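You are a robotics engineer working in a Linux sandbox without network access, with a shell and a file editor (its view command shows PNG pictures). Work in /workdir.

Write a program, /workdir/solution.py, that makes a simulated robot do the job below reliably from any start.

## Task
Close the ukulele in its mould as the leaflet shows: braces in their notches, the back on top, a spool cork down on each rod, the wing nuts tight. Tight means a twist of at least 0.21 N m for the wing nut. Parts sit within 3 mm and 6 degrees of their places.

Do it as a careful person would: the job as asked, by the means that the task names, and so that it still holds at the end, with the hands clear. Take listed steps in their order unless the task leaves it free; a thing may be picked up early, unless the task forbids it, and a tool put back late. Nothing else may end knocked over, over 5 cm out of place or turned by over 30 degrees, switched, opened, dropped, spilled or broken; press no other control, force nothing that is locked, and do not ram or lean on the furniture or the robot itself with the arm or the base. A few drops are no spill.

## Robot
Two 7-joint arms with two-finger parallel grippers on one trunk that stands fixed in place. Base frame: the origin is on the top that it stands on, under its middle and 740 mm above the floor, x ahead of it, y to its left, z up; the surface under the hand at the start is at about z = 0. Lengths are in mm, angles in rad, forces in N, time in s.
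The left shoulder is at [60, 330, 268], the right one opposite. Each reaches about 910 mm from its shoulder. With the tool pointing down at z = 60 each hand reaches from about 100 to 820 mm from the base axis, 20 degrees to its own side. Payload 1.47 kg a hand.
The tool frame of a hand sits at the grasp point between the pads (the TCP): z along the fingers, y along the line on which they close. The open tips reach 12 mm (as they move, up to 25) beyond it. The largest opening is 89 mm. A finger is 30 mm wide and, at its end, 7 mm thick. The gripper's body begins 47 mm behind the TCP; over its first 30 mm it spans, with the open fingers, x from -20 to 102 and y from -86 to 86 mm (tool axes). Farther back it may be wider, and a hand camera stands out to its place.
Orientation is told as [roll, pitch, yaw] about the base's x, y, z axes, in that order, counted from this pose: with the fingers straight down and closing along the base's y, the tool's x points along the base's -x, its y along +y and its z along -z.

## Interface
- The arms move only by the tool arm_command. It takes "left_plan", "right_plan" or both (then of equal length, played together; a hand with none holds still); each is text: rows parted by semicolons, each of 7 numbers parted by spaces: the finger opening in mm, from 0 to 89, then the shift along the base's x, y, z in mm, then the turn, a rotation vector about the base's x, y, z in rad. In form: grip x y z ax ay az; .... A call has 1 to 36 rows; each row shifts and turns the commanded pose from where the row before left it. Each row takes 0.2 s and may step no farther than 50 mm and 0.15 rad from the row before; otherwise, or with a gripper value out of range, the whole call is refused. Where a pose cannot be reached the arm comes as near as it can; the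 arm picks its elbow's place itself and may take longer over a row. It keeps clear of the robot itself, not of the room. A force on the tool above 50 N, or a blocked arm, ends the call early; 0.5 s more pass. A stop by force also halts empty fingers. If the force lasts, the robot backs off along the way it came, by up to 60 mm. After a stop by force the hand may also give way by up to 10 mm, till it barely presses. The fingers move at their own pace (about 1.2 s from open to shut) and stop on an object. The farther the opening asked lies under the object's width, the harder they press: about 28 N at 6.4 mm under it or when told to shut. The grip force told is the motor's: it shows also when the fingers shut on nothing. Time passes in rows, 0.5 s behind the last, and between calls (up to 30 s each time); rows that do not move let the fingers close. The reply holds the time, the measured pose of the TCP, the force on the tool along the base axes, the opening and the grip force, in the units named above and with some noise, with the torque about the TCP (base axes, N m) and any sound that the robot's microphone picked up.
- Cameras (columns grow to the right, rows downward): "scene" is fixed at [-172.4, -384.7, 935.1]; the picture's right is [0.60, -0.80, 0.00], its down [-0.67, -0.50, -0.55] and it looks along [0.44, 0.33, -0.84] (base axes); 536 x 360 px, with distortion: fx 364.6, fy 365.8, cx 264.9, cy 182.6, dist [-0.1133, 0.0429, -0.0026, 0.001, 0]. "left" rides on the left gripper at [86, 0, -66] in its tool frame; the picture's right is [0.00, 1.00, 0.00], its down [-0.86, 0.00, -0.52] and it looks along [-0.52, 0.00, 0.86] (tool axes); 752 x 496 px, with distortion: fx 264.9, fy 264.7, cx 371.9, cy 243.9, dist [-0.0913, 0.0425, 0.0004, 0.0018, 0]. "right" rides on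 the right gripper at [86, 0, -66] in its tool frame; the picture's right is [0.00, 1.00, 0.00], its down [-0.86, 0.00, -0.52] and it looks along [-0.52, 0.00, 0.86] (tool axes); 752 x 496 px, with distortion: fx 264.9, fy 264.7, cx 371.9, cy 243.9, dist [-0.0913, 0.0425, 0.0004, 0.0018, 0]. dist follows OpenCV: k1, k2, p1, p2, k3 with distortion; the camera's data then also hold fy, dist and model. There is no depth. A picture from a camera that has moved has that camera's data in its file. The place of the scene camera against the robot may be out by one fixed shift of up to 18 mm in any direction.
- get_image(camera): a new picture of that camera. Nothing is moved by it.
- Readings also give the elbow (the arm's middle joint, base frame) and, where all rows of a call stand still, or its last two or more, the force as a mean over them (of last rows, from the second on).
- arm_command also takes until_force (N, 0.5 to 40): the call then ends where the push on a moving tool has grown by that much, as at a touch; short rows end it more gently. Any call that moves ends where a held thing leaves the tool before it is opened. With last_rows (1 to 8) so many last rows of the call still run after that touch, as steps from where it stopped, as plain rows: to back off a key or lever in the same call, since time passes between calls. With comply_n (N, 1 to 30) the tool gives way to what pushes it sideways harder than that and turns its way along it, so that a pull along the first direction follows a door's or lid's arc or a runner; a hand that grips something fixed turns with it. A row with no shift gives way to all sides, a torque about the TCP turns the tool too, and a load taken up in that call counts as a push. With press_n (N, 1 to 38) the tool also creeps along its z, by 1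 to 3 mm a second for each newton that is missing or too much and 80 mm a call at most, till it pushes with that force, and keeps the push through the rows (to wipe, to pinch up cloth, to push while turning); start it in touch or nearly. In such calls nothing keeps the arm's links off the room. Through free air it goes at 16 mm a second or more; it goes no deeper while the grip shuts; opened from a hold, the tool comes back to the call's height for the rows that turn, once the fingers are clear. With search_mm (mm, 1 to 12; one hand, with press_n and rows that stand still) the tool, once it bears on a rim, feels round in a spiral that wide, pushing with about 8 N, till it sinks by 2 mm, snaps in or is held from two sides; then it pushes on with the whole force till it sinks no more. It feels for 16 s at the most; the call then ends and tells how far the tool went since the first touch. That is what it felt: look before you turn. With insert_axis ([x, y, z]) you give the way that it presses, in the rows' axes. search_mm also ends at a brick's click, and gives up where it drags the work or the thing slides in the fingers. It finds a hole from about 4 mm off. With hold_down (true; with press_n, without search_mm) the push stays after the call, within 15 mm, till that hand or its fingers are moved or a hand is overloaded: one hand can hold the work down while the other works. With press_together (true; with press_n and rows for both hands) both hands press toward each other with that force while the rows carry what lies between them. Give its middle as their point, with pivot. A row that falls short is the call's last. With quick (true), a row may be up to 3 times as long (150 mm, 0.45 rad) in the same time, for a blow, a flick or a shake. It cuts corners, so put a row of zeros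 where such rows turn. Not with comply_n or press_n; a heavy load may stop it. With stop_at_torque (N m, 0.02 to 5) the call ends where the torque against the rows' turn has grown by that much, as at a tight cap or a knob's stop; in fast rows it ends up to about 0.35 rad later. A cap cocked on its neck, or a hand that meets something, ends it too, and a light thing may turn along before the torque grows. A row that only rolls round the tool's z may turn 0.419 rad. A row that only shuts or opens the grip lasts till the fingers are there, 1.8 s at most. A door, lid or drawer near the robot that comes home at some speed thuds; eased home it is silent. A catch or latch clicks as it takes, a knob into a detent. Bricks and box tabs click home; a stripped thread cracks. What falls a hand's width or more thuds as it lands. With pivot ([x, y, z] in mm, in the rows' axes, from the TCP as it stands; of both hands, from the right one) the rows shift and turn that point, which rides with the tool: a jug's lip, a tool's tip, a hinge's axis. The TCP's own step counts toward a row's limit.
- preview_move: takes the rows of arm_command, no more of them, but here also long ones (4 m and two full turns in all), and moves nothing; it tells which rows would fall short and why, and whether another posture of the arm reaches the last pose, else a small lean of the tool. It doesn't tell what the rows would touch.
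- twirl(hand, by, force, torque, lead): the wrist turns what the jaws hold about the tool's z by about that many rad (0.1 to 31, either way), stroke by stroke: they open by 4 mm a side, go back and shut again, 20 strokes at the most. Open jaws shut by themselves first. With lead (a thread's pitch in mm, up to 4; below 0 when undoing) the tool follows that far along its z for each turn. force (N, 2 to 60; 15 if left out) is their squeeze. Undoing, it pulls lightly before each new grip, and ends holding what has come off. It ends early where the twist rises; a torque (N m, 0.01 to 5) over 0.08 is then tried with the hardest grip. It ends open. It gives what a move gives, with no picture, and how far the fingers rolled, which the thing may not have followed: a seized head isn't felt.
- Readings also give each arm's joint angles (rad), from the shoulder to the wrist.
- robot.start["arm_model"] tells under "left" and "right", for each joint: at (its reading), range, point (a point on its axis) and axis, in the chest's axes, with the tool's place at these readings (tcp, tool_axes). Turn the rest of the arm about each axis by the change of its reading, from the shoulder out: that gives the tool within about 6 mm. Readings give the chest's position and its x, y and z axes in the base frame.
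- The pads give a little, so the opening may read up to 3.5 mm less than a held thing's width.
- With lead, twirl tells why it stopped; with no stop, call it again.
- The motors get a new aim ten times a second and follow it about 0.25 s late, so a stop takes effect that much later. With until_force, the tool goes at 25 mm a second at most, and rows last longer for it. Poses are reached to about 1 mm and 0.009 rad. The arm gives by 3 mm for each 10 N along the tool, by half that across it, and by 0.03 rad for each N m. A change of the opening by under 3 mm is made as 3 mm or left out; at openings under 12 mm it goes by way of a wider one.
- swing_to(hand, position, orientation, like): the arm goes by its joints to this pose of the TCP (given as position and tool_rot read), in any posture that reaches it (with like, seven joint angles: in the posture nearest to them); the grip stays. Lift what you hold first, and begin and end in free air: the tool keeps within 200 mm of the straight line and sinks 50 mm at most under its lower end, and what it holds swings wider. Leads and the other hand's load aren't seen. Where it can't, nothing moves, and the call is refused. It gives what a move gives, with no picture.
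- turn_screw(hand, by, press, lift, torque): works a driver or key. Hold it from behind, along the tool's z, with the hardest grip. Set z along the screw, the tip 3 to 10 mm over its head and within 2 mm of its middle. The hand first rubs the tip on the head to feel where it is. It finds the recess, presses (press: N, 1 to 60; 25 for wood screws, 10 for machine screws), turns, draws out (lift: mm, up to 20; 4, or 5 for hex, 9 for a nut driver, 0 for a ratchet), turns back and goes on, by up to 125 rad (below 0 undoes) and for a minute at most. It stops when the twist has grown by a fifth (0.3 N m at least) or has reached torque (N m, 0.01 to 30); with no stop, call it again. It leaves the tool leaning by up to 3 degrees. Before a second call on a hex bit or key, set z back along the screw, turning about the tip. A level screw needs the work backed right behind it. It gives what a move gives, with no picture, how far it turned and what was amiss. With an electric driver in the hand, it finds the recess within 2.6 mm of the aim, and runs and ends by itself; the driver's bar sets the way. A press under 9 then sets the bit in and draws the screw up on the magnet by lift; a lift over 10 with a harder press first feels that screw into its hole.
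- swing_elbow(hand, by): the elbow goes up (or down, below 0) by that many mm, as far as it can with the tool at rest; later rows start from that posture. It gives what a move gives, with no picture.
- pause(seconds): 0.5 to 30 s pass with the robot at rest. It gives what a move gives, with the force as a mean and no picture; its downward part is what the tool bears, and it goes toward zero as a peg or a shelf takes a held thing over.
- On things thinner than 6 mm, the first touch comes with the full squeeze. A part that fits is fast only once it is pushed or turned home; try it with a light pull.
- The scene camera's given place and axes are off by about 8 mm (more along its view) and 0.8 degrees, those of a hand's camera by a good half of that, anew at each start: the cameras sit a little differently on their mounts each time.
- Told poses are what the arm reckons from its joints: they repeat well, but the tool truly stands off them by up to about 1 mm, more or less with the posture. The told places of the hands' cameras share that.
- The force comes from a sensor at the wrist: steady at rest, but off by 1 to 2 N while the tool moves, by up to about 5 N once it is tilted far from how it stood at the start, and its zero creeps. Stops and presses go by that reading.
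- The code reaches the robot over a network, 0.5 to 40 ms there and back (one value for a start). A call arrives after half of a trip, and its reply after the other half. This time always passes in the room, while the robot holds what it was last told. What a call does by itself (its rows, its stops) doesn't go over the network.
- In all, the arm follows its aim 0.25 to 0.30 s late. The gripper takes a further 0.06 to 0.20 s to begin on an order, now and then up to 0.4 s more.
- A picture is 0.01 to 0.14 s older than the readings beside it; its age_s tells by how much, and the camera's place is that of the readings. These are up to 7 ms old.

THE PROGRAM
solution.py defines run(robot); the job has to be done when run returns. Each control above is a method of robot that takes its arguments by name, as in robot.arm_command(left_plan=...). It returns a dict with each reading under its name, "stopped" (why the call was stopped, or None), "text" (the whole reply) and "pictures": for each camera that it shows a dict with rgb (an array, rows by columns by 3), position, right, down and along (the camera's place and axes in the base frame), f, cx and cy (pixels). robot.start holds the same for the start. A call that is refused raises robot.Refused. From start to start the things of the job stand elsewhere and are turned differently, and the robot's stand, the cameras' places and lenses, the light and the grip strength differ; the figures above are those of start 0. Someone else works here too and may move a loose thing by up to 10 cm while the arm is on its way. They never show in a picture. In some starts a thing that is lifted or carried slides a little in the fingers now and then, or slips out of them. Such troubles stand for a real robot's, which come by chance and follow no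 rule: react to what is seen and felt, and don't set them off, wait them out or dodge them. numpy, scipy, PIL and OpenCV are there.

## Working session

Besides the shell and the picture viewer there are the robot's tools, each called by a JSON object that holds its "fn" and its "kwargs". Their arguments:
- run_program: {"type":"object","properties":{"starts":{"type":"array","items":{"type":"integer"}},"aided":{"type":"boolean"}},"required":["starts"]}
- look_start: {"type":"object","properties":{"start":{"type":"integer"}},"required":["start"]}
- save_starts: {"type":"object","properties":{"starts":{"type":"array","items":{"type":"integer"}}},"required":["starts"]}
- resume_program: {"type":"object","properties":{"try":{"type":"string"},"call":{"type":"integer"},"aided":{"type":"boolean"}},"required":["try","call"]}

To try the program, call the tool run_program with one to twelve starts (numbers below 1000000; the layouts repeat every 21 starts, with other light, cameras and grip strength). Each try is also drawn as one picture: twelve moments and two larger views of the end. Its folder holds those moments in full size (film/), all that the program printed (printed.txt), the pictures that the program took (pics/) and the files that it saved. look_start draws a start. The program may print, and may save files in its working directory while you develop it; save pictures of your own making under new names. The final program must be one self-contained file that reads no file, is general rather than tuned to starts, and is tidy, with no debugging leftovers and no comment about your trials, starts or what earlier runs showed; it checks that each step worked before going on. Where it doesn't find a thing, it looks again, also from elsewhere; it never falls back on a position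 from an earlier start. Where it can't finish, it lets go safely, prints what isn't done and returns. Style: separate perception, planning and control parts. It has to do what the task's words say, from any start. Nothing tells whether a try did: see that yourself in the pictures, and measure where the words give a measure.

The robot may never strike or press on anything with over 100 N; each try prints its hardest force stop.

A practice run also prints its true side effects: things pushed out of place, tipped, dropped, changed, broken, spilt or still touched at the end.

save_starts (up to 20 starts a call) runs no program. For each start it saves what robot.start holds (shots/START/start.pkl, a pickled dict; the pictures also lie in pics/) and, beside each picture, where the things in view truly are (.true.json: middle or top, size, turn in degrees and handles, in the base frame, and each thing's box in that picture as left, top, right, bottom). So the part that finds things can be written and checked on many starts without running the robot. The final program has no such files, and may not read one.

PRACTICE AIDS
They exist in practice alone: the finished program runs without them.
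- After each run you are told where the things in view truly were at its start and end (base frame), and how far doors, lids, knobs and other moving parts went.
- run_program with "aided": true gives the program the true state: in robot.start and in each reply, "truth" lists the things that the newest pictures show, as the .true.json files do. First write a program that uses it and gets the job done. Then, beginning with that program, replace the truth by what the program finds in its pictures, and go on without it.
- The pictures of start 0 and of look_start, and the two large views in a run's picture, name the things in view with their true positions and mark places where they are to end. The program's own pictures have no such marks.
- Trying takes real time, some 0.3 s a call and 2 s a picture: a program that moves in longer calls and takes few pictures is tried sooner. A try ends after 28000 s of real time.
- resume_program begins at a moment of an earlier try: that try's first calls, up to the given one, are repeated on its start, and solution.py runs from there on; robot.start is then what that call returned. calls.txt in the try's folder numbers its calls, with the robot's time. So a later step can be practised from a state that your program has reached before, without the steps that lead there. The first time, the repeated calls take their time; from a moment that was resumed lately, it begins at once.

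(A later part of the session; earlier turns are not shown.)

```bash
cd /workdir && cat src/66_moves.py
```

```text
# ======================================================================================
# Planning: moves of parts
# ======================================================================================

@dataclass(eq=False)
class Reach:
    """A pose of an arm's tool, the shift from there to where it comes in, and its posture at that point."""
    arm: Arm
    pose: np.ndarray
    approach: np.ndarray
    joints: np.ndarray
    cost: float


@dataclass(eq=False)
class Delivery:
    """Where a held part goes: into a seat, down on the bench as the part `laid`, or to the other hand's move."""
    reach: Reach
    cost: float
    seat: Seat = None
    laid: Part = None
    passed: 'Move' = None


@dataclass(eq=False)
class Move:
    """Taking a part and delivering it."""
    part: Part
    grasp: Grasp
    reach: Reach
    delivery: Delivery
    cost: float


def cheapest(options, work_out, patience, most=200):
    """Works out options, each with its least cost, from the cheapest on, till some have worked."""
    found = []
    for least, option in sorted(options, key=lambda option: option[0])[:most]:
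        if not np.isfinite(least) or len(found) >= patience or any(least > result.cost for result in found):
            break
        result = work_out(least, option)
        if result is not None:
            found.append(result)
    return min(found, key=lambda result: result.cost, default=None)


def remembered(method):
    """Makes a planner work each answer out only once."""
    def recall(self, *arguments):
        if (method, arguments) not in self.memory:
            self.memory[method, arguments] = method(self, *arguments)
        return self.memory[method, arguments]
    return recall


class Planner:
    """Chooses the hand, the grasp and the postures that bring a part toward one of the open seats."""

    RELAY_COST = 3.0

    def __init__(self, movers, mould, floor, seats, on_mat, shunned):
        self.movers, self.mould, self.floor, self.seats, self.shunned = movers, mould, floor, seats, shunned
        self.space, self.on_mat = movers[0].space, on_mat
        self.fixed = np.unique(np.vstack([mover.others for mover in movers]), axis=0)
        self.guards = np.array([(*mover.arm.points[0, :2] + (x, 0), *size) for mover in movers for x, *size in FOOT_GUARD])
        self.depots = self.open_spots()
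        self.memory = {}

    def open_spots(self):
        """Frames on the mat, well apart, with much room round them, and a cost for each."""
        spots = around(place(self.mould), 450, 10).at(0).reshape(-1, 3)
        spots = spots[self.on_mat(spots) & (spots[:, 0] > 60)]
        spots = spots[norm(carry(inverse(self.mould), spots)[:, None, :2] - RODS).min(1) > 105]
        room, high_room = self.space.clearance(spots + Z), self.space.clearance(spots + 60 * Z)
        from_robot = np.min([norm(spots[:, :2] - foot[:2]) - radius for foot, radius in
                             [(CAMERA_POST[0], 130)] + [(mover.arm.points[0], 260) for mover in self.movers]], 0)
        costs = (np.maximum(55 - room, 0) / 25 + np.maximum(120 - high_room, 0) / 60 + np.maximum(-from_robot, 0) / 40
                 + norm(spots - place(self.mould)) / 1000)
        kept = []
        for i in np.argsort(np.where(room > 32, costs, np.inf))[:1500]:
            if room[i] > 32 and len(kept) < 24 and all(norm(spots[i] - spots[j]) > 40 for j in kept):
                kept.append(i)
        return [(costs[i], pose(spots[i]) @ turn(Z, yaw)) for i in kept for yaw in np.radians(range(0, 360, 30))]

    def guard_gap(self, poses):
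        """The gap between the tool, at each pose, and the guards round the arms' feet."""
        points = carry_each(poses, SWEPT_TOOL[:, :3])[..., None, :]
        radius, low, high = self.guards[:, 2:].T
        out = norm(points[..., :2] - self.guards[:, :2]) - radius
        over = np.maximum(points[..., 2] - high, low - points[..., 2])
        return (np.hypot(out.clip(0), over.clip(0)) + np.maximum(out, over).clip(max=0) - SWEPT_TOOL[:, 3:]).min((1, 2))

    def tightness(self, poses, opening, blades=True):
        """A cost for little room round the tool at each pose; infinite where there is none."""
        balls, gap = tool_balls(opening), self.movers[0].tool_gap
        body = balls[balls[:, 3] > BLADE]
        to_robot = ball_gaps(carry_each(poses, body[:, :3]), body[:, 3], self.fixed[:, :3], self.fixed[:, 3])
        tips = gap(poses, balls[balls[:, 3] <= BLADE]) if blades else 5
        return (np.interp(np.minimum(gap(poses, body), to_robot - 6), (-2, 6, 25), (5, 1.5, 0), left=np.inf)
                + np.interp(tips, (0.3, 1.5, 4), (2, 0.7, 0), left=np.inf)
                + np.interp(self.guard_gap(poses), (-4, 7, 16), (7, 1.5, 0), left=np.inf))

    def distrust(self, mover, poses):
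        """A cost for each pose that is like one at which this arm has failed before."""
        cost = np.zeros(len(poses))
        for tried in self.shunned:
            near = norm(poses[:, :3, 3] - place(tried.pose)) < 30
            squared_angle = 3 - (poses[:, :3, :3] * tried.pose[:3, :3]).sum((1, 2))
            cost += (tried.arm is mover.arm) * near * (0.3 + 2.5 * np.exp(-squared_angle / 0.1))
        return cost

    def way_in(self, T, opening):
        """The direction from which the tool best comes to a pose, and what that adds to the cost.

        It comes from above, or beside an arm's foot aslant, along the pads."""
        ways = []
        for slant in (0, 0.4, -0.4, 0.8, -0.8):
            way = spin(T[:3, 1], slant) @ Z
            costs = self.tightness(np.array([shift(*far * way) @ T for far in (0, 12, 25, 40, 60, 80, 105, 130)]), opening)
            ways.append((costs.max() - costs[0] + abs(slant), way))
            if ways[0][0] < 0.4:
                break
        return min(ways, key=lambda way: way[0])

    def reach(self, mover, T, balls, cost, roll=0.0, way=Z):
        """The best way for an arm to come to a pose along a straight line, or None."""
        hovers = np.array([90, 130, 180, 240, 300] if way[2] > 0.99 else [90, 130])
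        gaps = np.minimum(mover.tool_gap(np.array([shift(*far * way) @ T for far in hovers]), balls), 26)
        for hover in sorted({hovers[gaps.argmax()], hovers[0]}, reverse=True):
            path = [shift(*far * way) @ T for far in np.linspace(hover, 0, 2 + hover // 60)]
            postures, costs = mover.postures(path, balls[:len(OPEN_TOOL)], roll)
            if len(costs):
                costs = costs + 0.05 * mover.travel(mover.joints, postures) + (26 - gaps[hovers == hover][0]) / 10
                return Reach(mover.arm, T, hover * way, postures[costs.argmin()], cost + costs.min())
        return None

    @remembered
    def into_seat(self, mover, kind, grasp):
        """The best seat for a part in that grasp. Over a nut's seat the tool needs room to turn."""
        rolls = np.linspace(0, NUT_ROLL, 9) if kind is NUT else np.zeros(1)
        options = []
        for seat in self.seats:
            for yaw in seat.yaws if seat.kind is kind else ():
                T = self.mould @ seat.pose @ turn(Z, yaw) @ grasp.tool
                poses = np.array([shift(z=-12 * (kind is NUT)) @ T @ turn(Z, roll) for roll in rolls])
                cost = self.tightness(poses, (BY_THE_HUB if kind is NUT else grasp).opening, blades=kind is not NUT).max()
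                far = max(norm(place(T) - mover.arm.points[0]) - 450, 0)
                options.append((cost + far / 300 + self.distrust(mover, T[None])[0], (seat, T)))

        def work_out(cost, option):
            reach = self.reach(mover, option[1], laden_balls(kind, grasp, grasp.width), cost, rolls[-1])
            return reach and Delivery(reach, reach.cost, seat=option[0])

        return cheapest(options, work_out, 8)

    @remembered
    def from_depot(self, kind, rest, index, relays):
        return self.move(Part(kind, self.depots[index][1] @ kind.rests[rest], rest), relays, patience=2)

    @remembered
    def onto_bench(self, mover, kind, rest, grasp, relays, side):
        """The best open spot to put a part down on, from which it can go on with so many more relays.

        It is better not carried over the mould, but left on the side (of y) that it comes from."""
        touching, rest = landing(kind, rest, grasp)
        outline = part_balls(Part(kind, kind.rests[rest]))[:, :3] * (1, 1, 0)
        costs, frames = (np.array(column) for column in zip(*self.depots))
        room = self.space.clearance(carry_each(frames, outline)).min(1)
        poses = frames @ touching @ grasp.tool
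        wrist = norm((poses[:, :3, 3] - 200 * poses[:, :3, 2] - mover.arm.points[0])[:, :2])
        costs = (costs + np.where(room > 15, np.maximum(35 - room, 0) / 20, np.inf) + abs(wrist - 380) / 250
                 + self.tightness(poses, grasp.opening) + self.distrust(mover, poses)
                 + 0.6 * (side * (frames[:, 1, 3] - place(self.mould)[1]) < 0))

        def work_out(cost, index):
            reach = self.reach(mover, poses[index], laden_balls(kind, grasp, grasp.width), cost)
            onward = reach and self.from_depot(kind, rest, index, relays)
            return onward and Delivery(reach, reach.cost / 2 + onward.cost + self.RELAY_COST, laid=onward.part)

        return cheapest(zip(costs, range(len(costs))), work_out, 3, 60)

    @remembered
    def to_other_hand(self, mover, kind, grasp):
        """Where both hands can meet, each leaning away from the other, to pass a brace on."""
        other = self.movers[mover is self.movers[0]]
        balls, options = laden_balls(kind, grasp, grasp.width), []
        for spot, yaw, taken in itertools.product(corners((220, 300, 380), range(-160, 161, 80), (140, 210, 290)),
                                                  (0, math.pi), receiving_grasps(kind, grasp)):
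            for roll in np.radians((45, 135, 225, 315)):
                T = pose(spot) @ turn(Z, yaw) @ turn(X, roll)
                ways = [(T @ g.tool)[:3, 2] * (1, np.sign(m.arm.points[0, 1]), 1) for g, m in ((grasp, mover), (taken, other))]
                if np.max(ways, 0)[1:].max() < 0:
                    cost = spot[2] / 200 + abs(spot[1]) / 200 + np.maximum(60 - self.space.clearance(spot * (1, 1, 0)), 0) / 60
                    options.append((cost, (T, taken)))

        def work_out(cost, option):
            T, taken = option
            if min(mover.tool_gap(T @ grasp.tool, balls), mover.tool_gap(T @ taken.tool, OPEN_TOOL)) < 30:
                return None
            postures, costs = mover.postures([T @ grasp.tool], balls, margin=25)
            if not len(costs):
                return None
            offer = Reach(mover.arm, T @ grasp.tool, np.zeros(3), postures[0], cost + costs[0])
            beside = Mover(other.arm, other.joints, self.space, mover.arm.all_balls(offer.joints, tool_balls(grasp.width)))
            postures, costs = beside.postures([T @ taken.tool @ shift(z=-z) for z in (80, 40, 0)],
                                              tool_balls(taken.opening), margin=4)
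            onward = len(costs) and self.onto_bench(other, kind, UPRIGHT, taken, 0, 0)
            if not onward:
                return None
            reach = Reach(other.arm, T @ taken.tool, -80 * (T @ taken.tool)[:3, 2], postures[0], costs[0])
            passed = Move(Part(kind, T), taken, reach, onward, reach.cost + onward.cost)
            return Delivery(offer, offer.cost + passed.cost, passed=passed)

        return cheapest(options, work_out, 3)

    def deliver(self, mover, part, grasp, relays):
        """The best delivery for a part in a grasp; with relays it is put down so many times on its way."""
        if not relays:
            return self.into_seat(mover, part.kind, grasp)
        if relays == 1 and grasp.use == 'pass':
            return self.to_other_hand(mover, part.kind, grasp)
        side = np.sign(place(part.pose)[1] - place(self.mould)[1])
        return self.onto_bench(mover, part.kind, part.rest, grasp, relays - 1, side)

    def move(self, part, relays, patience=5):
        """The best move for a part, with so many relays, or None."""
        uses = ({'seat'} if not relays else {'stand', 'pass'} if relays == 1 and part.rest else {'seat', 'carry', 'pass'})
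        grasps = [grasp for grasp in grasps_of(part.kind, part.rest) if grasp.use in uses]
        yaws = np.radians(range(0, 360, 15)) if part.kind is SPOOL and part.rest == UPRIGHT else [0]
        options = []
        for opening in {grasp.opening for grasp in grasps}:
            group = [(grasp, yaw) for grasp in grasps if grasp.opening == opening for yaw in yaws]
            poses = np.array([part.pose @ turn(Z, yaw) @ grasp.tool for grasp, yaw in group])
            costs = self.tightness(poses, opening)
            options += [(grasp.cost + cost, (mover, grasp, T)) for mover in self.movers
                        for (grasp, _), T, cost in zip(group, poses, costs + self.distrust(mover, poses))
                        if norm(place(T) - 200 * T[:3, 2] - mover.arm.points[0]) < 760]

        def work_out(cost, option):
            mover, grasp, T = option
            detour, way = self.way_in(T, grasp.opening)
            balls = laden_balls(part.kind, grasp, grasp.opening)
            reach = self.reach(mover, T, balls, cost + detour, way=way) if np.isfinite(detour) else None
            delivery = reach and self.deliver(mover, part, grasp, relays)
            return delivery and Move(part, grasp, reach, delivery, reach.cost + delivery.cost)

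        return cheapest(options, work_out, 2 if relays else patience)

    def in_the_way(self, part, points, margin):
        """Whether something other than a brace itself stands within a margin of any of the points."""
        beside = (abs(carry(inverse(part.spot), points)[:, :2]) > (part.kind.length / 2 + 8, 11)).any(1)
        return bool((self.space.clearance(points[beside]) < margin).any())

    def can_slide(self, part, offset):
        """Whether a brace stays on the mat and meets nothing as it slides."""
        line = part_balls(part)[:, :3] * (1, 1, 0) + 2 * Z
        swept = np.vstack([line + share * offset for share in np.linspace(0, 1, 20)])
        return (ball_gaps(swept, np.zeros(len(swept)), self.fixed[:, :3], self.fixed[:, 3]) > 10
                and self.on_mat(swept).all() and not self.in_the_way(part, swept, 2.5))

    def slide(self, part, relays):
        """The best way to slide a brace out of a narrow place, to where it can go on with so many more relays.

        It goes along itself or along the board's edge, or a little to a side."""
        to_edge = np.clip(wrap(heading(self.mould) - heading(part.spot), math.pi / 2), -0.12, 0.12)
        ways = [carry(turn(Z, slant), sign * length * X) for slant in (0, to_edge) for sign in (1, -1) for length in (60, 130, 200)]
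        settled, options = self.floor.level_spot(part.spot) @ part.kind.rests[part.rest], []
        for way in ways + [30 * Y, -30 * Y] * part.rest:
            offset = part.spot[:3, :3] @ way * (1, 1, 0)
            there = Part(part.kind, shift(*offset) @ settled, part.rest)
            onward = self.can_slide(part, offset) and self.move(there, relays, patience=2)
            for grasp in slides_of(part.kind, part.rest, np.sign(way[0])) if onward else ():
                poses = np.array([shift(*share * offset) @ settled @ grasp.tool for share in np.linspace(0, 1, 15)])
                tips = np.vstack([carry(T, corners((-16.5, -5, 5, 16.5), (-7, 7), (finger_reach(0),))) for T in poses])
                if (tips[:, 2] > self.floor.height(tips) + 1.5).all() and not self.in_the_way(part, tips, 0.3):
                    room = self.tightness(poses, 0, blades=False).max()
                    cost = grasp.cost + onward.cost + norm(way) / 150 + room
                    options += [(cost + self.distrust(mover, poses[:1])[0], (mover, grasp, poses, there))
                                for mover in self.movers]

        def work_out(cost, option):
            mover, grasp, poses, there = option
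            hover = 90 * Z
            path = [shift(*hover) @ poses[0], *poses[::7], shift(*hover) @ poses[-1]]
            postures, costs = mover.postures(path, tool_balls(0))
            if not len(costs):
                return None
            start, end = (Reach(mover.arm, T, hover, postures[0], costs[0]) for T in (poses[0], poses[-1]))
            return Move(part, grasp, start, Delivery(end, cost, laid=there), cost + costs[0] + self.RELAY_COST / 2)

        return cheapest(options, work_out, 4)

    def best_move(self, parts, least_relays=0):
        """The cheapest move for any of the parts, or None. More relays are tried only if that is dear."""
        best = None
        for relays, part in itertools.product(range(least_relays, 3), parts):
            if best is None or best.cost > 2.5 + (self.RELAY_COST + 2) * relays:
                moves = [best, self.move(part, relays), relays and part.kind in BRACES and self.slide(part, relays - 1)]
                best = min(filter(None, moves), key=lambda move: move.cost, default=None)
        return best
```

```bash
cd /workdir && cat src/10_head.py src/20_robot.py
```

```text
"""Close the ukulele in its mould: braces, back, clamp spools, wing nuts.

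Lengths are in mm and angles in rad. A pose is a 4 x 4 matrix in the robot's base frame.
The file has five parts: geometry, models, perception, planning and control.
"""
import copy
import functools
import itertools
import math
from dataclasses import dataclass, field, replace

import cv2
import numpy as np
from scipy.interpolate import CubicSpline
from scipy.ndimage import gaussian_filter1d
from scipy.sparse.csgraph import dijkstra
from scipy.spatial.transform import Rotation

# ======================================================================================
# Geometry
# ======================================================================================

X, Y, Z = np.eye(3)
POINTING_DOWN = np.diag([-1.0, 1.0, -1.0, 1.0])


def dot(a, b):
    return (a * b).sum(-1)


def norm(v):
    return np.linalg.norm(v, axis=-1)


def unit(v):
    return v / np.maximum(norm(v), 1e-9)[..., None]


def wrap(angle, period=2 * math.pi):
    return (angle + period / 2) % period - period / 2


def spin(axis, angle):
    """Rotation matrices about one unit axis, for an array of angles."""
    x, y, z = axis
    k = np.array([[0, -z, y], [z, 0, -x], [-y, x, 0.0]])
    angle = np.asarray(angle, float)[..., None, None]
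    return np.eye(3) + np.sin(angle) * k + (1 - np.cos(angle)) * (k @ k)


def rotate(R, v):
    return (R @ np.asarray(v, float)[..., None])[..., 0]


def transposed(R):
    return np.swapaxes(R, -1, -2)


def angle_about(axis, a, b):
    """The turn about the axis that brings a toward b."""
    return np.arctan2(dot(np.cross(a, b), axis), dot(a, b) - dot(a, axis) * dot(b, axis))


def triad(a, b):
    """Axes with the first one along a and the second one toward b."""
    a, c = unit(a), unit(np.cross(a, b))
    return np.stack([a, np.cross(c, a), c], -1)


def pose(position=(0, 0, 0), R=np.eye(3)):
    T = np.eye(4)
    T[:3, :3], T[:3, 3] = R, position
    return T


def shift(x=0.0, y=0.0, z=0.0):
    return pose((x, y, z))


def turn(axis, angle):
    return pose(R=spin(axis, angle))


def twist(values):
    """The pose for a shift and a rotation vector."""
    return pose(values[:3], cv2.Rodrigues(np.array(values[3:], float))[0])


def inverse(T):
    return pose(-T[:3, :3].T @ T[:3, 3], T[:3, :3].T)


def carry(T, points):
    return np.asarray(points, float) @ T[:3, :3].T + T[:3, 3]


def carry_each(poses, points):
    return points @ transposed(poses[..., :3, :3]) + poses[..., None, :3, 3]


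def place(T):
    return T[:3, 3]


def heading(T):
    return math.atan2(T[1, 0], T[0, 0])


def difference(A, B):
    """The shift and the rotation vector, in base axes, that lead from pose A to pose B."""
    return place(B) - place(A), Rotation.from_matrix(B[:3, :3] @ A[:3, :3].T).as_rotvec()


def is_like(A, B, distance, angle):
    offset, rotation = difference(A, B)
    return norm(offset) < distance and norm(rotation) < angle


def tool_pose(position, yaw=0.0, pitch=0.0, roll=0.0):
    """The tool pointing down, then rolled, pitched (camera upward) and turned."""
    return pose(position) @ turn(Z, yaw) @ turn(Y, pitch) @ turn(X, roll) @ POINTING_DOWN


def circle(radius, z=0.0, count=24):
    a = np.arange(count) * 2 * math.pi / count
    return np.stack([radius * np.cos(a), radius * np.sin(a), np.full(count, float(z))], -1)


def corners(xs, ys, zs):
    return np.array(list(itertools.product(xs, ys, zs)), float)


# ======================================================================================
# Models: the robot
# ======================================================================================

# Balls that cover the right arm with all joints at zero: link, place from the shoulder, radius.
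ARM_BALLS = np.array([
    (0, 0, 0, -250, 62), (0, 0, 0, -205, 56), (0, 0, 0, -160, 52), (0, 0, 0, -110, 52),
    (1, 0, 0, -55, 52), (1, 0, 0, 0, 55), (1, 0, 45, 0, 52),
    (2, 0, 85, 0, 50), (2, 0, 85, 55, 45), (2, 0, 60, 105, 45), (2, 0, 10, 145, 48),
    (3, 0, 0, 200, 48), (3, 20, 0, 250, 48), (3, 52, 0, 293, 50), (3, 52, -40, 293, 48),
    (4, 52, -75, 293, 45), (4, 15, -75, 340, 42), (4, -20, -45, 385, 42), (4, -25, 0, 425, 45),
    (5, -25, 0, 480, 42), (5, -25, -20, 530, 42), (5, -25, -55, 580, 36), (5, -25, -60, 635, 40),
    (6, -25, 0, 635, 42), (6, -65, 0, 635, 42), (6, -101, 0, 635, 44), (6, -101, 0, 690, 40)], float)
FIXED_BALLS = 6
CAMERA_POST = np.array([(0, 0, z, 48) for z in range(20, 120, 30)]
                       + [(0, 0, z, 36) for z in range(140, 900, 35)], float)
CAMERA_BOOM = np.array([(x, 0, z, 110) for x in (-130, -270) for z in range(400, 900, 140)], float)  # room kept for it
FOOT_GUARD = ((14, 62, 33, 94), (10, 53, 94, 260))  # drums that the robot keeps its tools out of: x, radius, from, to
CAMERA_IN_TOOL = shift(86.4, 0, -66.2) @ turn(Y, -0.543) @ turn(Z, math.pi / 2)
FULLY_OPEN = 88.0
BLADE = 6.0  # the balls up to this radius are those of the fingers' blades


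def finger_reach(opening):
    """How far the finger tips stand beyond the TCP: they swing on parallel links."""
    return 12 + math.sqrt(55 ** 2 - (35.465 - (88.9 - opening) / 2) ** 2) - 42.04


def finger_box(opening, side):
    """The corners of one finger's blade in the tool frame."""
    tip, inner = finger_reach(opening), opening / 2
    return np.vstack([corners((-15, 15), (inner, inner + 7), (tip,)),
                      corners((-15, 15), (inner, inner + 12), (tip - 42,))]) * (1, side, 1)


@functools.lru_cache(200)
def tool_balls(opening):
    """Balls (x, y, z, radius) that cover the gripper and its camera, in the tool frame."""
    tip, inner = finger_reach(opening), opening / 2
    half = [(x, inner + y, tip, 0) for x in (-15, -5, 5, 15) for y in (0, 7)]
    half += [(x, inner + r, tip - back, r) for x in (-11, 0, 11) for back, r in ((11, 4.5), (23, 5.5), (35, 6))]
    half += [(0, inner + 10, tip - 50, 17), (0, inner + 24, tip - 60, 12), (0, inner + 37, tip - 70, 12)]
    half += [(x, y, -57, 14) for x in (-15, 15) for y in (13, 38)]
    half += [(0, 24, -80, 33), (0, 18, -110, 38), (0, 8, -140, 41), (87, 8, -73, 20), (96, 8, -82, 20)]
    half += [(-29, 12, -68, 14), (-44, 10, -82, 17), (-44, 6, -97, 17), (-44, 6, -112, 17)]
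    half = np.array(half, float)
    return np.vstack([half, half * (1, -1, 1, 1), [(0, 0, -175, 39), (58, 0, -108, 16)]])


OPEN_TOOL = tool_balls(FULLY_OPEN)
SWEPT_TOOL = np.vstack([tool_balls(80), tool_balls(0)])  # the robot reckons with all the room that its fingers can take
SWEPT_TOOL[:, 3] += np.where(SWEPT_TOOL[:, 3] > BLADE, -3, 3)


def carry_balls(T, balls):
    return np.c_[carry(T, balls[:, :3]), balls[:, 3]]


class Arm:
    """Forward and inverse kinematics of one arm, and the balls that cover it."""

    def __init__(self, model, chest, mirrored):
        self.limits = np.array(model['range'])
        self.limits[5, 0] = 0.05  # the wrist is never flipped
        self.axes = unit(rotate(chest[:3, :3], model['axis']))
        self.points = carry(chest, model['point'])
        links = self.links(-np.array(model['at']))
        self.tool = links[7] @ chest @ pose(model['tcp'], np.array(model['tool_axes']).T)
        self.axes = rotate(links[1:, :3, :3], self.axes)
        self.points = rotate(links[1:, :3, :3], self.points) + links[1:, :3, 3]
        self.roll_sign = np.sign(self.axes[6] @ self.tool[:3, 2])
        self.ball_links = ARM_BALLS[:, 0].astype(int)
        self.ball_places = ARM_BALLS[:, 1:4] * (1, -1 if mirrored else 1, 1) + self.points[0]

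    def links(self, q):
        """How the foot and the seven links are displaced at the joint angles q."""
        q = np.asarray(q, float)
        T = np.tile(np.eye(4), q.shape[:-1] + (8, 1, 1))
        for j in range(7):
            R = spin(self.axes[j], q[..., j])
            T[..., j + 1, :3, :3], T[..., j + 1, :3, 3] = R, self.points[j] - rotate(R, self.points[j])
            T[..., j + 1, :, :] = T[..., j, :, :] @ T[..., j + 1, :, :]
        return T

    def forward(self, q):
        return self.links(q)[..., 7, :, :] @ self.tool

    def balls(self, q):
        """The middles of the arm's balls and the tool's pose at the joint angles q."""
        links = self.links(q)
        T = links[..., self.ball_links, :, :]
        return rotate(T[..., :3, :3], self.ball_places) + T[..., :3, 3], links[..., 7, :, :] @ self.tool

    def all_balls(self, q, on_tool):
        middles, T = self.balls(q)
        return np.vstack([np.c_[middles, ARM_BALLS[:, 4]], carry_balls(T, on_tool)])

    def postures(self, T, step=0.04, margin=0.13):
        """All joint angles that reach the pose T, in closed form for each angle of the last joint."""
        ax, pt = self.axes, self.points
        q7 = np.arange(self.limits[6, 0] + margin, self.limits[6, 1] - margin, step)
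        last = T @ inverse(self.tool)
        R7 = last[:3, :3]
        R6 = R7 @ spin(ax[6], -q7)
        reach = carry(last, pt[6]) + R6 @ (pt[4] - pt[6]) - pt[0]
        upper, fore = pt[0] - pt[3], pt[4] - pt[3]
        bend = (upper @ upper + fore @ fore - dot(reach, reach)) / (2 * norm(upper) * norm(fore))
        found = []
        with np.errstate(invalid='ignore', divide='ignore'):
            q4 = (angle_about(ax[3], fore, upper) - np.arccos(bend) + 1.0) % (2 * math.pi) - 1.0
            R4 = spin(ax[3], q4)
            reach0, forearm0, wrist, a = R4 @ fore - upper, R4 @ ax[4], R6 @ ax[5], unit(reach)
            along, slant = dot(unit(reach0), forearm0), dot(a, wrist)
            b = unit(wrist - slant[:, None] * a)
            across = -along * slant / np.sqrt(1 - slant ** 2)
            rest = np.sqrt(1 - along ** 2 - across ** 2)
            for side in (1, -1):
                forearm = along[:, None] * a + across[:, None] * b + side * rest[:, None] * np.cross(a, b)
                R3 = triad(reach, forearm) @ transposed(triad(reach0, forearm0))
                q5 = angle_about(ax[4], ax[5], rotate(transposed(R3 @ R4), wrist))
                q6 = angle_about(ax[5], ax[6], rotate(transposed(R3 @ R4 @ spin(ax[4], q5)), R7 @ ax[6]))
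                for lean in (1, -1):
                    q2 = lean * np.arccos(np.clip(dot(R3 @ ax[2], ax[2]), -1, 1))
                    q1 = angle_about(ax[0], spin(ax[1], q2) @ ax[2], R3 @ ax[2])
                    q3 = angle_about(ax[2], ax[1], rotate(transposed(spin(ax[0], q1) @ spin(ax[1], q2)), R3 @ ax[1]))
                    found.append(np.stack([q1, q2, q3, q4, q5, q6, q7], -1))
            q = np.concatenate(found)
            return q[((q > self.limits[:, 0] + margin) & (q < self.limits[:, 1] - margin)).all(1)]
```

```bash
cd /workdir && cat src/70_hand.py src/75_rig.py
```

```text
# ======================================================================================
# Control: one hand
# ======================================================================================

class Trouble(Exception):
    """A step went otherwise than planned."""


class Refusal(Trouble):
    """The robot would not do what it was told, and nothing moved."""


class Hand:
    """One arm with its gripper and its camera.

    A held part has its pose in the tool frame. Up is the way out of the place where the tool is at work."""

    def __init__(self, robot, name, readings):
        self.robot, self.name, self.readings = robot, name, readings
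        chest = pose(readings['chest position'], np.array(readings['chest axes']).T)
        self.arm = Arm(readings['arm_model'][name], chest, mirrored=name == 'left')
        self.camera = Camera()
        self.told_aim = self.told_pose
        self.grip = FULLY_OPEN
        self.held = self.grasp = None
        self.up = Z

    def reading(self, name):
        return np.array(self.readings[f'{self.name}_{name}'])

    @property
    def told_pose(self):
        roll, pitch, yaw = self.reading('tool_rot')
        return tool_pose(self.reading('position'), yaw, pitch, roll)

    @property
    def pose(self):
        return self.camera.frame @ self.told_pose

    @property
    def aim(self):
        """The pose that the arm was last told to take; the next rows count from there."""
        return self.camera.frame @ self.told_aim

    @property
    def joints(self):
        return self.reading('joint angles')

    @property
    def opening(self):
        return float(self.reading('opening'))

    @property
    def touched(self):
        return bool(self.readings['stopped'])

    @property
    def tool_balls(self):
        return np.vstack([tool_balls(self.opening)] + ([part_balls(self.held)] if self.held else []))

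    @property
    def balls(self):
        return self.arm.all_balls(self.joints, self.tool_balls)

    def call(self, control, **arguments):
        """Runs one of the robot's controls; gives why it was stopped, or None."""
        try:
            self.readings.update(getattr(self.robot, control)(**arguments))
        except self.robot.Refused as refusal:
            raise Refusal(f'{control} was refused: {refusal}') from refusal
        return self.readings['stopped']

    def check_hold(self):
        if self.held and self.opening < 1.5:
            raise Trouble(f'the {self.held.kind.name} has slipped out')

    def play(self, rows, **options):
        """Plays rows, each a shift and a rotation vector; gives why that was stopped, or None."""
        plan = '; '.join(' '.join(f'{value:.5f}' for value in (self.grip, *row)) for row in rows)
        stopped = self.call('arm_command', **{self.name + '_plan': plan}, **options)
        path, reached = [self.told_aim], self.told_pose
        for step in map(twist, np.repeat(rows, 20, 0) / 20):
            path.append(pose(place(path[-1]) + place(step), step[:3, :3] @ path[-1][:3, :3]))
        if stopped and 'until_force' in options:
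            self.told_aim = min(path, key=lambda T: norm(place(T) - place(reached)))
        else:
            self.told_aim = reached if stopped or 'press_n' in options else path[-1]
        if not is_like(self.told_aim, reached, 8, 0.1):
            self.told_aim = reached
        self.check_hold()
        return stopped

        if opening != self.grip:
            self.grip = opening
            self.play(np.zeros((1, 6)))

    def glide(self, *targets, step=30.0, turn_step=0.12, **options):
        """Moves along straight lines, so many mm and rad a row; gives why it was stopped, or None."""
        rows = []
        for start, target in zip((self.aim,) + targets, targets):
            offset, rotation = difference(start, target)
            count = min(36 // len(targets), 1 + int(max(norm(offset) / step, norm(rotation) / turn_step)))
            rows += [np.r_[offset, rotation] / count] * count
        return self.play(rows, **options)

    def move_to(self, target, step=30.0):
        """Glides to a pose that has to be reached."""
        stopped = self.glide(target, step=step)
        if stopped or not is_like(self.pose, target, 4, 0.05):
            raise Trouble(f'the {self.name} hand fell short: {stopped}')

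    def withdraw(self, offset):
        """Shifts the tool into freer air, as far as the arm can."""
        if self.glide(shift(*offset) @ self.aim):
            raise Trouble(f'the {self.name} hand was stopped: {self.readings["stopped"]}')

    def over(self, target, height):
        return shift(*height * self.up) @ target

    def feel_down(self, target, above, below, step, force):
        """Lowers the tool from above a pose to below it, until it touches; gives how far above it came to rest."""
        self.glide(self.over(target, above), self.over(target, -below), step=step, until_force=force)
        return (place(self.pose) - place(target)) @ self.up

    def mean(self, name, count=1):
        """A reading at rest, as the mean of several."""
        values = []
        for _ in range(count):
            self.play(np.zeros((1, 6)))
            values.append(self.reading(name))
        return np.mean(values, 0)

    def swing(self, joints):
        T = self.arm.forward(joints)
        angles = Rotation.from_matrix((T @ POINTING_DOWN)[:3, :3]).as_euler('xyz')
        stopped = self.call('swing_to', hand=self.name, position=place(T).tolist(), orientation=angles.tolist(),
                            like=joints.tolist())
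        self.told_aim = T if is_like(T, self.told_pose, 3, 0.03) and not stopped else self.told_pose
        self.up = Z
        self.check_hold()
        if stopped:
            raise Trouble(f'the {self.name} arm was stopped: {stopped}')

    def picture(self, other_balls):
        data = self.robot.get_image(camera=self.name)['pictures'][self.name]
        own_balls = self.balls[:len(ARM_BALLS)][self.arm.ball_links < 5]
        return Picture(data, self.camera, self.told_pose, self.opening, np.vstack([CAMERA_POST, own_balls, other_balls]))


# ======================================================================================
# Control: both arms, and looking around
# ======================================================================================

class Rig:
    """Moves the two arms over the bench and keeps what their cameras have found."""

    def __init__(self, robot):
        readings = dict(robot.start)
        self.hands = [Hand(robot, name, readings) for name in ('right', 'left')]
        self.rng = np.random.default_rng(0)
        self.start_balls = np.vstack([hand.balls for hand in self.hands])
        self.bench = self.blank_bench()
        self.mould = None
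        self.parts = []
        self.lost = []
        self.surveys = 0
        self.space = None
        self.update_space()

    def blank_bench(self):
        return Bench([hand.arm.points[0] for hand in self.hands], self.start_balls)

    def update_space(self):
        self.space = Space(self.bench.grid, self.bench.heights(self.mould, self.parts))

    def other(self, hand):
        return self.hands[hand is self.hands[0]]

    def hand_of(self, reach):
        return self.hands[reach.arm is self.hands[1].arm]

    def mover(self, hand):
        return Mover(hand.arm, hand.joints, self.space, self.other(hand).balls)

    def lone_mover(self, hand):
        """A mover that counts on the other arm to make way."""
        return Mover(hand.arm, hand.joints, self.space, self.other(hand).balls[:len(ARM_BALLS)][:FIXED_BALLS])

    def swing(self, hand, joints):
        """Swings an arm along a free route, and finds another if it strays; tells whether it got there."""
        def follows(q):
            hand.swing(q)
            return abs(hand.joints - q).max() < 0.3

        for caution in range(4):
            route = self.mover(hand).route(hand.joints, joints, hand.tool_balls, self.rng, caution)
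            try:
                if route is None or all(map(follows, route)):
                    return route is not None
            except Refusal:
                continue
        return False

    def make_way(self, hand, balls, wanted):
        """Draws an arm in, so that it keeps the wanted gap to some balls if it can."""
        def gap(q):
            own = hand.arm.all_balls(q, hand.tool_balls)[FIXED_BALLS:]
            return min(wanted, ball_gaps(own[:, :3], own[:, 3], balls[:, :3], balls[:, 3]))

        present = gap(hand.joints)
        if present >= wanted:
            return
        mover = self.mover(hand)
        options = [q for q in waiting_postures(mover) if mover.gap(q, hand.tool_balls) > 35 and gap(q) > present + 5]
        options.sort(key=lambda q: abs(q[0]) / 2 + mover.travel(hand.joints, q) / 4 - gap(q) / 20)
        for q in options[:4]:
            if self.swing(hand, q):
                return

    def go(self, hand, joints, approach=np.zeros(3)):
        """Brings an arm into a posture; the other arm makes way for it and for its approach from there."""
        balls = hand.arm.all_balls(joints, hand.tool_balls)[FIXED_BALLS:]
        needed = [balls, balls - (*approach, 0)]
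        self.make_way(self.other(hand), np.vstack(needed), 70)
        if not self.swing(hand, joints):
            on_the_way = [hand.arm.all_balls(q, hand.tool_balls) for q in np.linspace(hand.joints, joints, 6)]
            self.make_way(self.other(hand), np.vstack(needed + on_the_way), 200)
            if not self.swing(hand, joints):
                raise Trouble(f'no way for the {hand.name} arm')
        hand.up = unit(approach) if approach.any() else Z

    def back_out(self, hand):
        """Lifts a hand that is down among the things."""
        mover = self.mover(hand)
        for height in range(0, 200, 15):
            T = hand.over(hand.pose, height)
            if mover.tool_gap(T, hand.tool_balls) > 25 and place(T)[2] > 100 * hand.up[2]:
                break
        if height:
            hand.glide(T, step=10, until_force=15)

    def look(self, hand):
        return hand.picture(self.other(hand).balls)

    def view(self, hands, target, eye, yaw):
        """Pictures a target from about the given eye, with the first hand that suits; None if none can."""
        best = None
        for rank, hand in enumerate(hands):
            mover, balls = self.lone_mover(hand), hand.tool_balls
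            for cost, T in sorted(views_of(target, eye, yaw), key=lambda view: view[0]):
                if best and best[0] < cost + rank + 0.5:
                    break
                if mover.tool_gap(T, balls) > 30:
                    postures, costs = mover.postures([T], balls, margin=25)
                    costs = costs + cost + rank + 0.15 * mover.travel(hand.joints, postures)
                    if len(costs) and (not best or costs.min() < best[0]):
                        best = costs.min(), hand, postures[costs.argmin()]
        if not best:
            return None
        _, hand, joints = best
        try:
            self.go(hand, joints)
        except Trouble:
            return None
        return self.look(hand)

    def chart(self, picture, pictures):
        if picture is not None:
            pictures.append(picture)
            self.bench.carve(picture)
            self.update_space()

    def find_the_mould(self):
        """First pictures from high up, along the bench until one shows the mould."""
        pictures = []
        for hand in self.hands:
            hand.withdraw(max(0, TALLEST + 70 - place(hand.pose)[2]) * Z)
        for turn_of, y in enumerate((-130, 150, -400, 450, 100, 650)):
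            hand = self.hands[turn_of % 2]
            picture = self.view([hand], (300, y, 0), (300, y, 450), 0)
            if picture is not None and not hand.camera.mat_colour.any():
                learn_mat_colour(hand.camera, [picture])
            self.chart(picture, pictures)
            self.mould = find_mould(pictures[-2:]) if turn_of else None
            if self.mould is not None and self.confirm_mould(pictures):
                return pictures
        raise Trouble('the mould is not to be seen')

    def confirm_mould(self, pictures):
        """Finds the mould again from right above, since a far view can mistake its place."""
        for _ in range(3):
            guess = place(self.mould)
            self.chart(self.view(self.nearer_first(guess), guess, guess + (-30, 0, 430), 0), pictures)
            self.mould = find_mould(pictures[-1:])
            if self.mould is None or norm(place(self.mould) - guess) < 25:
                break
        return self.mould is not None

    def nearer_first(self, target):
        return self.hands[::1 if target[1] < 40 else -1]

    def survey(self):
        """Pictures of the bench all round the mould."""
        pictures = []
        for target, eye, yaw in survey_plan(self.mould, self.surveys):
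            self.chart(self.view(self.nearer_first(target), target, eye, yaw), pictures)
        self.surveys += 1
        return pictures

    def calibrate(self, pictures):
        """Looks at the mould from all sides to learn how each camera sits, then draws the map anew."""
        reckoned = {}
        for hand in self.hands[::-1]:
            for yaw in np.radians((90, 0, -90, 180)):
                self.chart(self.view([hand], place(self.mould), place(self.mould) + (-30, 0, 300), yaw), pictures)
            own = [picture for picture in pictures if picture.camera is hand.camera]
            learn_mat_colour(hand.camera, own)
            reckoned[hand] = calibrate(hand.camera, own, self.mould)
        nearest = reckoned[min(self.hands, key=lambda hand: norm(hand.arm.points[0] - place(self.mould)))]
        self.mould = shift(z=-place(nearest)[2]) @ nearest
        for hand in self.hands:
            hand.camera.frame = shift(*place(self.mould) - place(reckoned[hand]))
        if np.median([agreement(MOULD, picture, self.mould) for picture in pictures[-8:]]) < 0.45:
            raise Trouble('the pictures do not agree on where the mould is')
        self.bench = self.blank_bench()
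        for picture in pictures:
            self.bench.carve(picture)

    def on_mat(self, points):
        return within(self.bench.mat_outline()[:, :2], points[:, :2])

    @property
    def floor(self):
        tops = [(convex_outline(part.points), 4) for part in self.parts if part.kind is BRACE_REST]
        tops += [(convex_outline(carry(self.mould, BOARD)), BOARD_TOP)]
        for kind, outline in ((BACK, body_line(4, 2.5)), (SPOOL, circle(19, 9))):
            lids = [carry(part.pose, outline) for part in self.parts if part.kind is kind and place(part.pose)[2] > RIM]
            tops += [(lid, round(lid[0, 2], 1)) for lid in lids]
        return Floor(tops)

    def take_stock(self, kind, pictures, grid):
        """Adds the missing parts of a kind that the pictures show; a nut may also lie on the mould."""
        def missing(like):
            return sum(part.kind is like for part in self.parts) < like.count

        before, floor = len(self.parts), self.floor
        for level in sorted({0} | {top for _, top in floor.tops if kind is NUT and top >= BOARD_TOP}):
            for part in find_parts(kind, pictures, grid, floor, level) if kind in BRACES or missing(kind) else ():
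                if (missing(part.kind) and self.on_mat(place(part.pose)[None])[0]
                        and not any(overlaps(other, part) for other in self.parts)):
                    self.parts.append(part)
                    self.bench.take_out(part, pictures)
        self.update_space()
        return len(self.parts) > before

    def add(self, part):
        self.parts.append(part)
        self.update_space()

    def remove(self, part):
        self.parts.remove(part)
        self.update_space()

    def lose(self, part):
        self.remove(part)
        self.lost.append((part.kind, place(part.spot)))

    def sight(self, part, pictures):
        """Moves a known part to where new pictures show it; tells whether it is still about there."""
        pictures = [picture for picture in pictures if shows_enough(picture, part)]
        seen = seen_again(part, pictures, self.floor) if pictures else part
        if seen is None and part.hard_to_see:
            seen, part.hard_to_see = part, False
        if seen is None:
            self.lose(part)
            return False
        part.pose, part.rest, part.belief = seen.pose, seen.rest, seen.belief
        self.update_space()
        return True

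    def look_for(self, kind, near=None):
        """Looks for a missing part round where it was last, or all over the bench; tells whether it is found."""
        if near is None:
            return self.take_stock(kind, self.survey(), self.work_area)
        pictures, first = [], self.rng.uniform(0, 2 * math.pi)
        for yaw in first + np.arange(4) * math.pi / 2:
            eye = near * (1, 1, 0) + carry(turn(Z, yaw), (80, 0, 320))
            self.chart(self.view(self.nearer_first(near), near, eye, yaw), pictures)
            if len(pictures) > 1 and self.take_stock(kind, pictures, around(near, 280, 2)):
                return True
        return False

    def find_lost_parts(self):
        """One that is found just where it was missed is only hard to see from close by."""
        while self.lost:
            kind, near = self.lost.pop()
            if self.look_for(kind, near):
                self.parts[-1].hard_to_see = norm(place(self.parts[-1].spot) - near) < 5

    @property
    def work_area(self):
        y = place(self.mould)[1]
        return Grid((-60, y - 520), (760, y + 480), 2)

    def explore(self):
        pictures = self.find_the_mould()
        pictures += self.survey()
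        self.calibrate(pictures)
        for kind in (BRACE_REST, BRACES[0], BACK, SPOOL, NUT):
            self.take_stock(kind, pictures, self.work_area)
```

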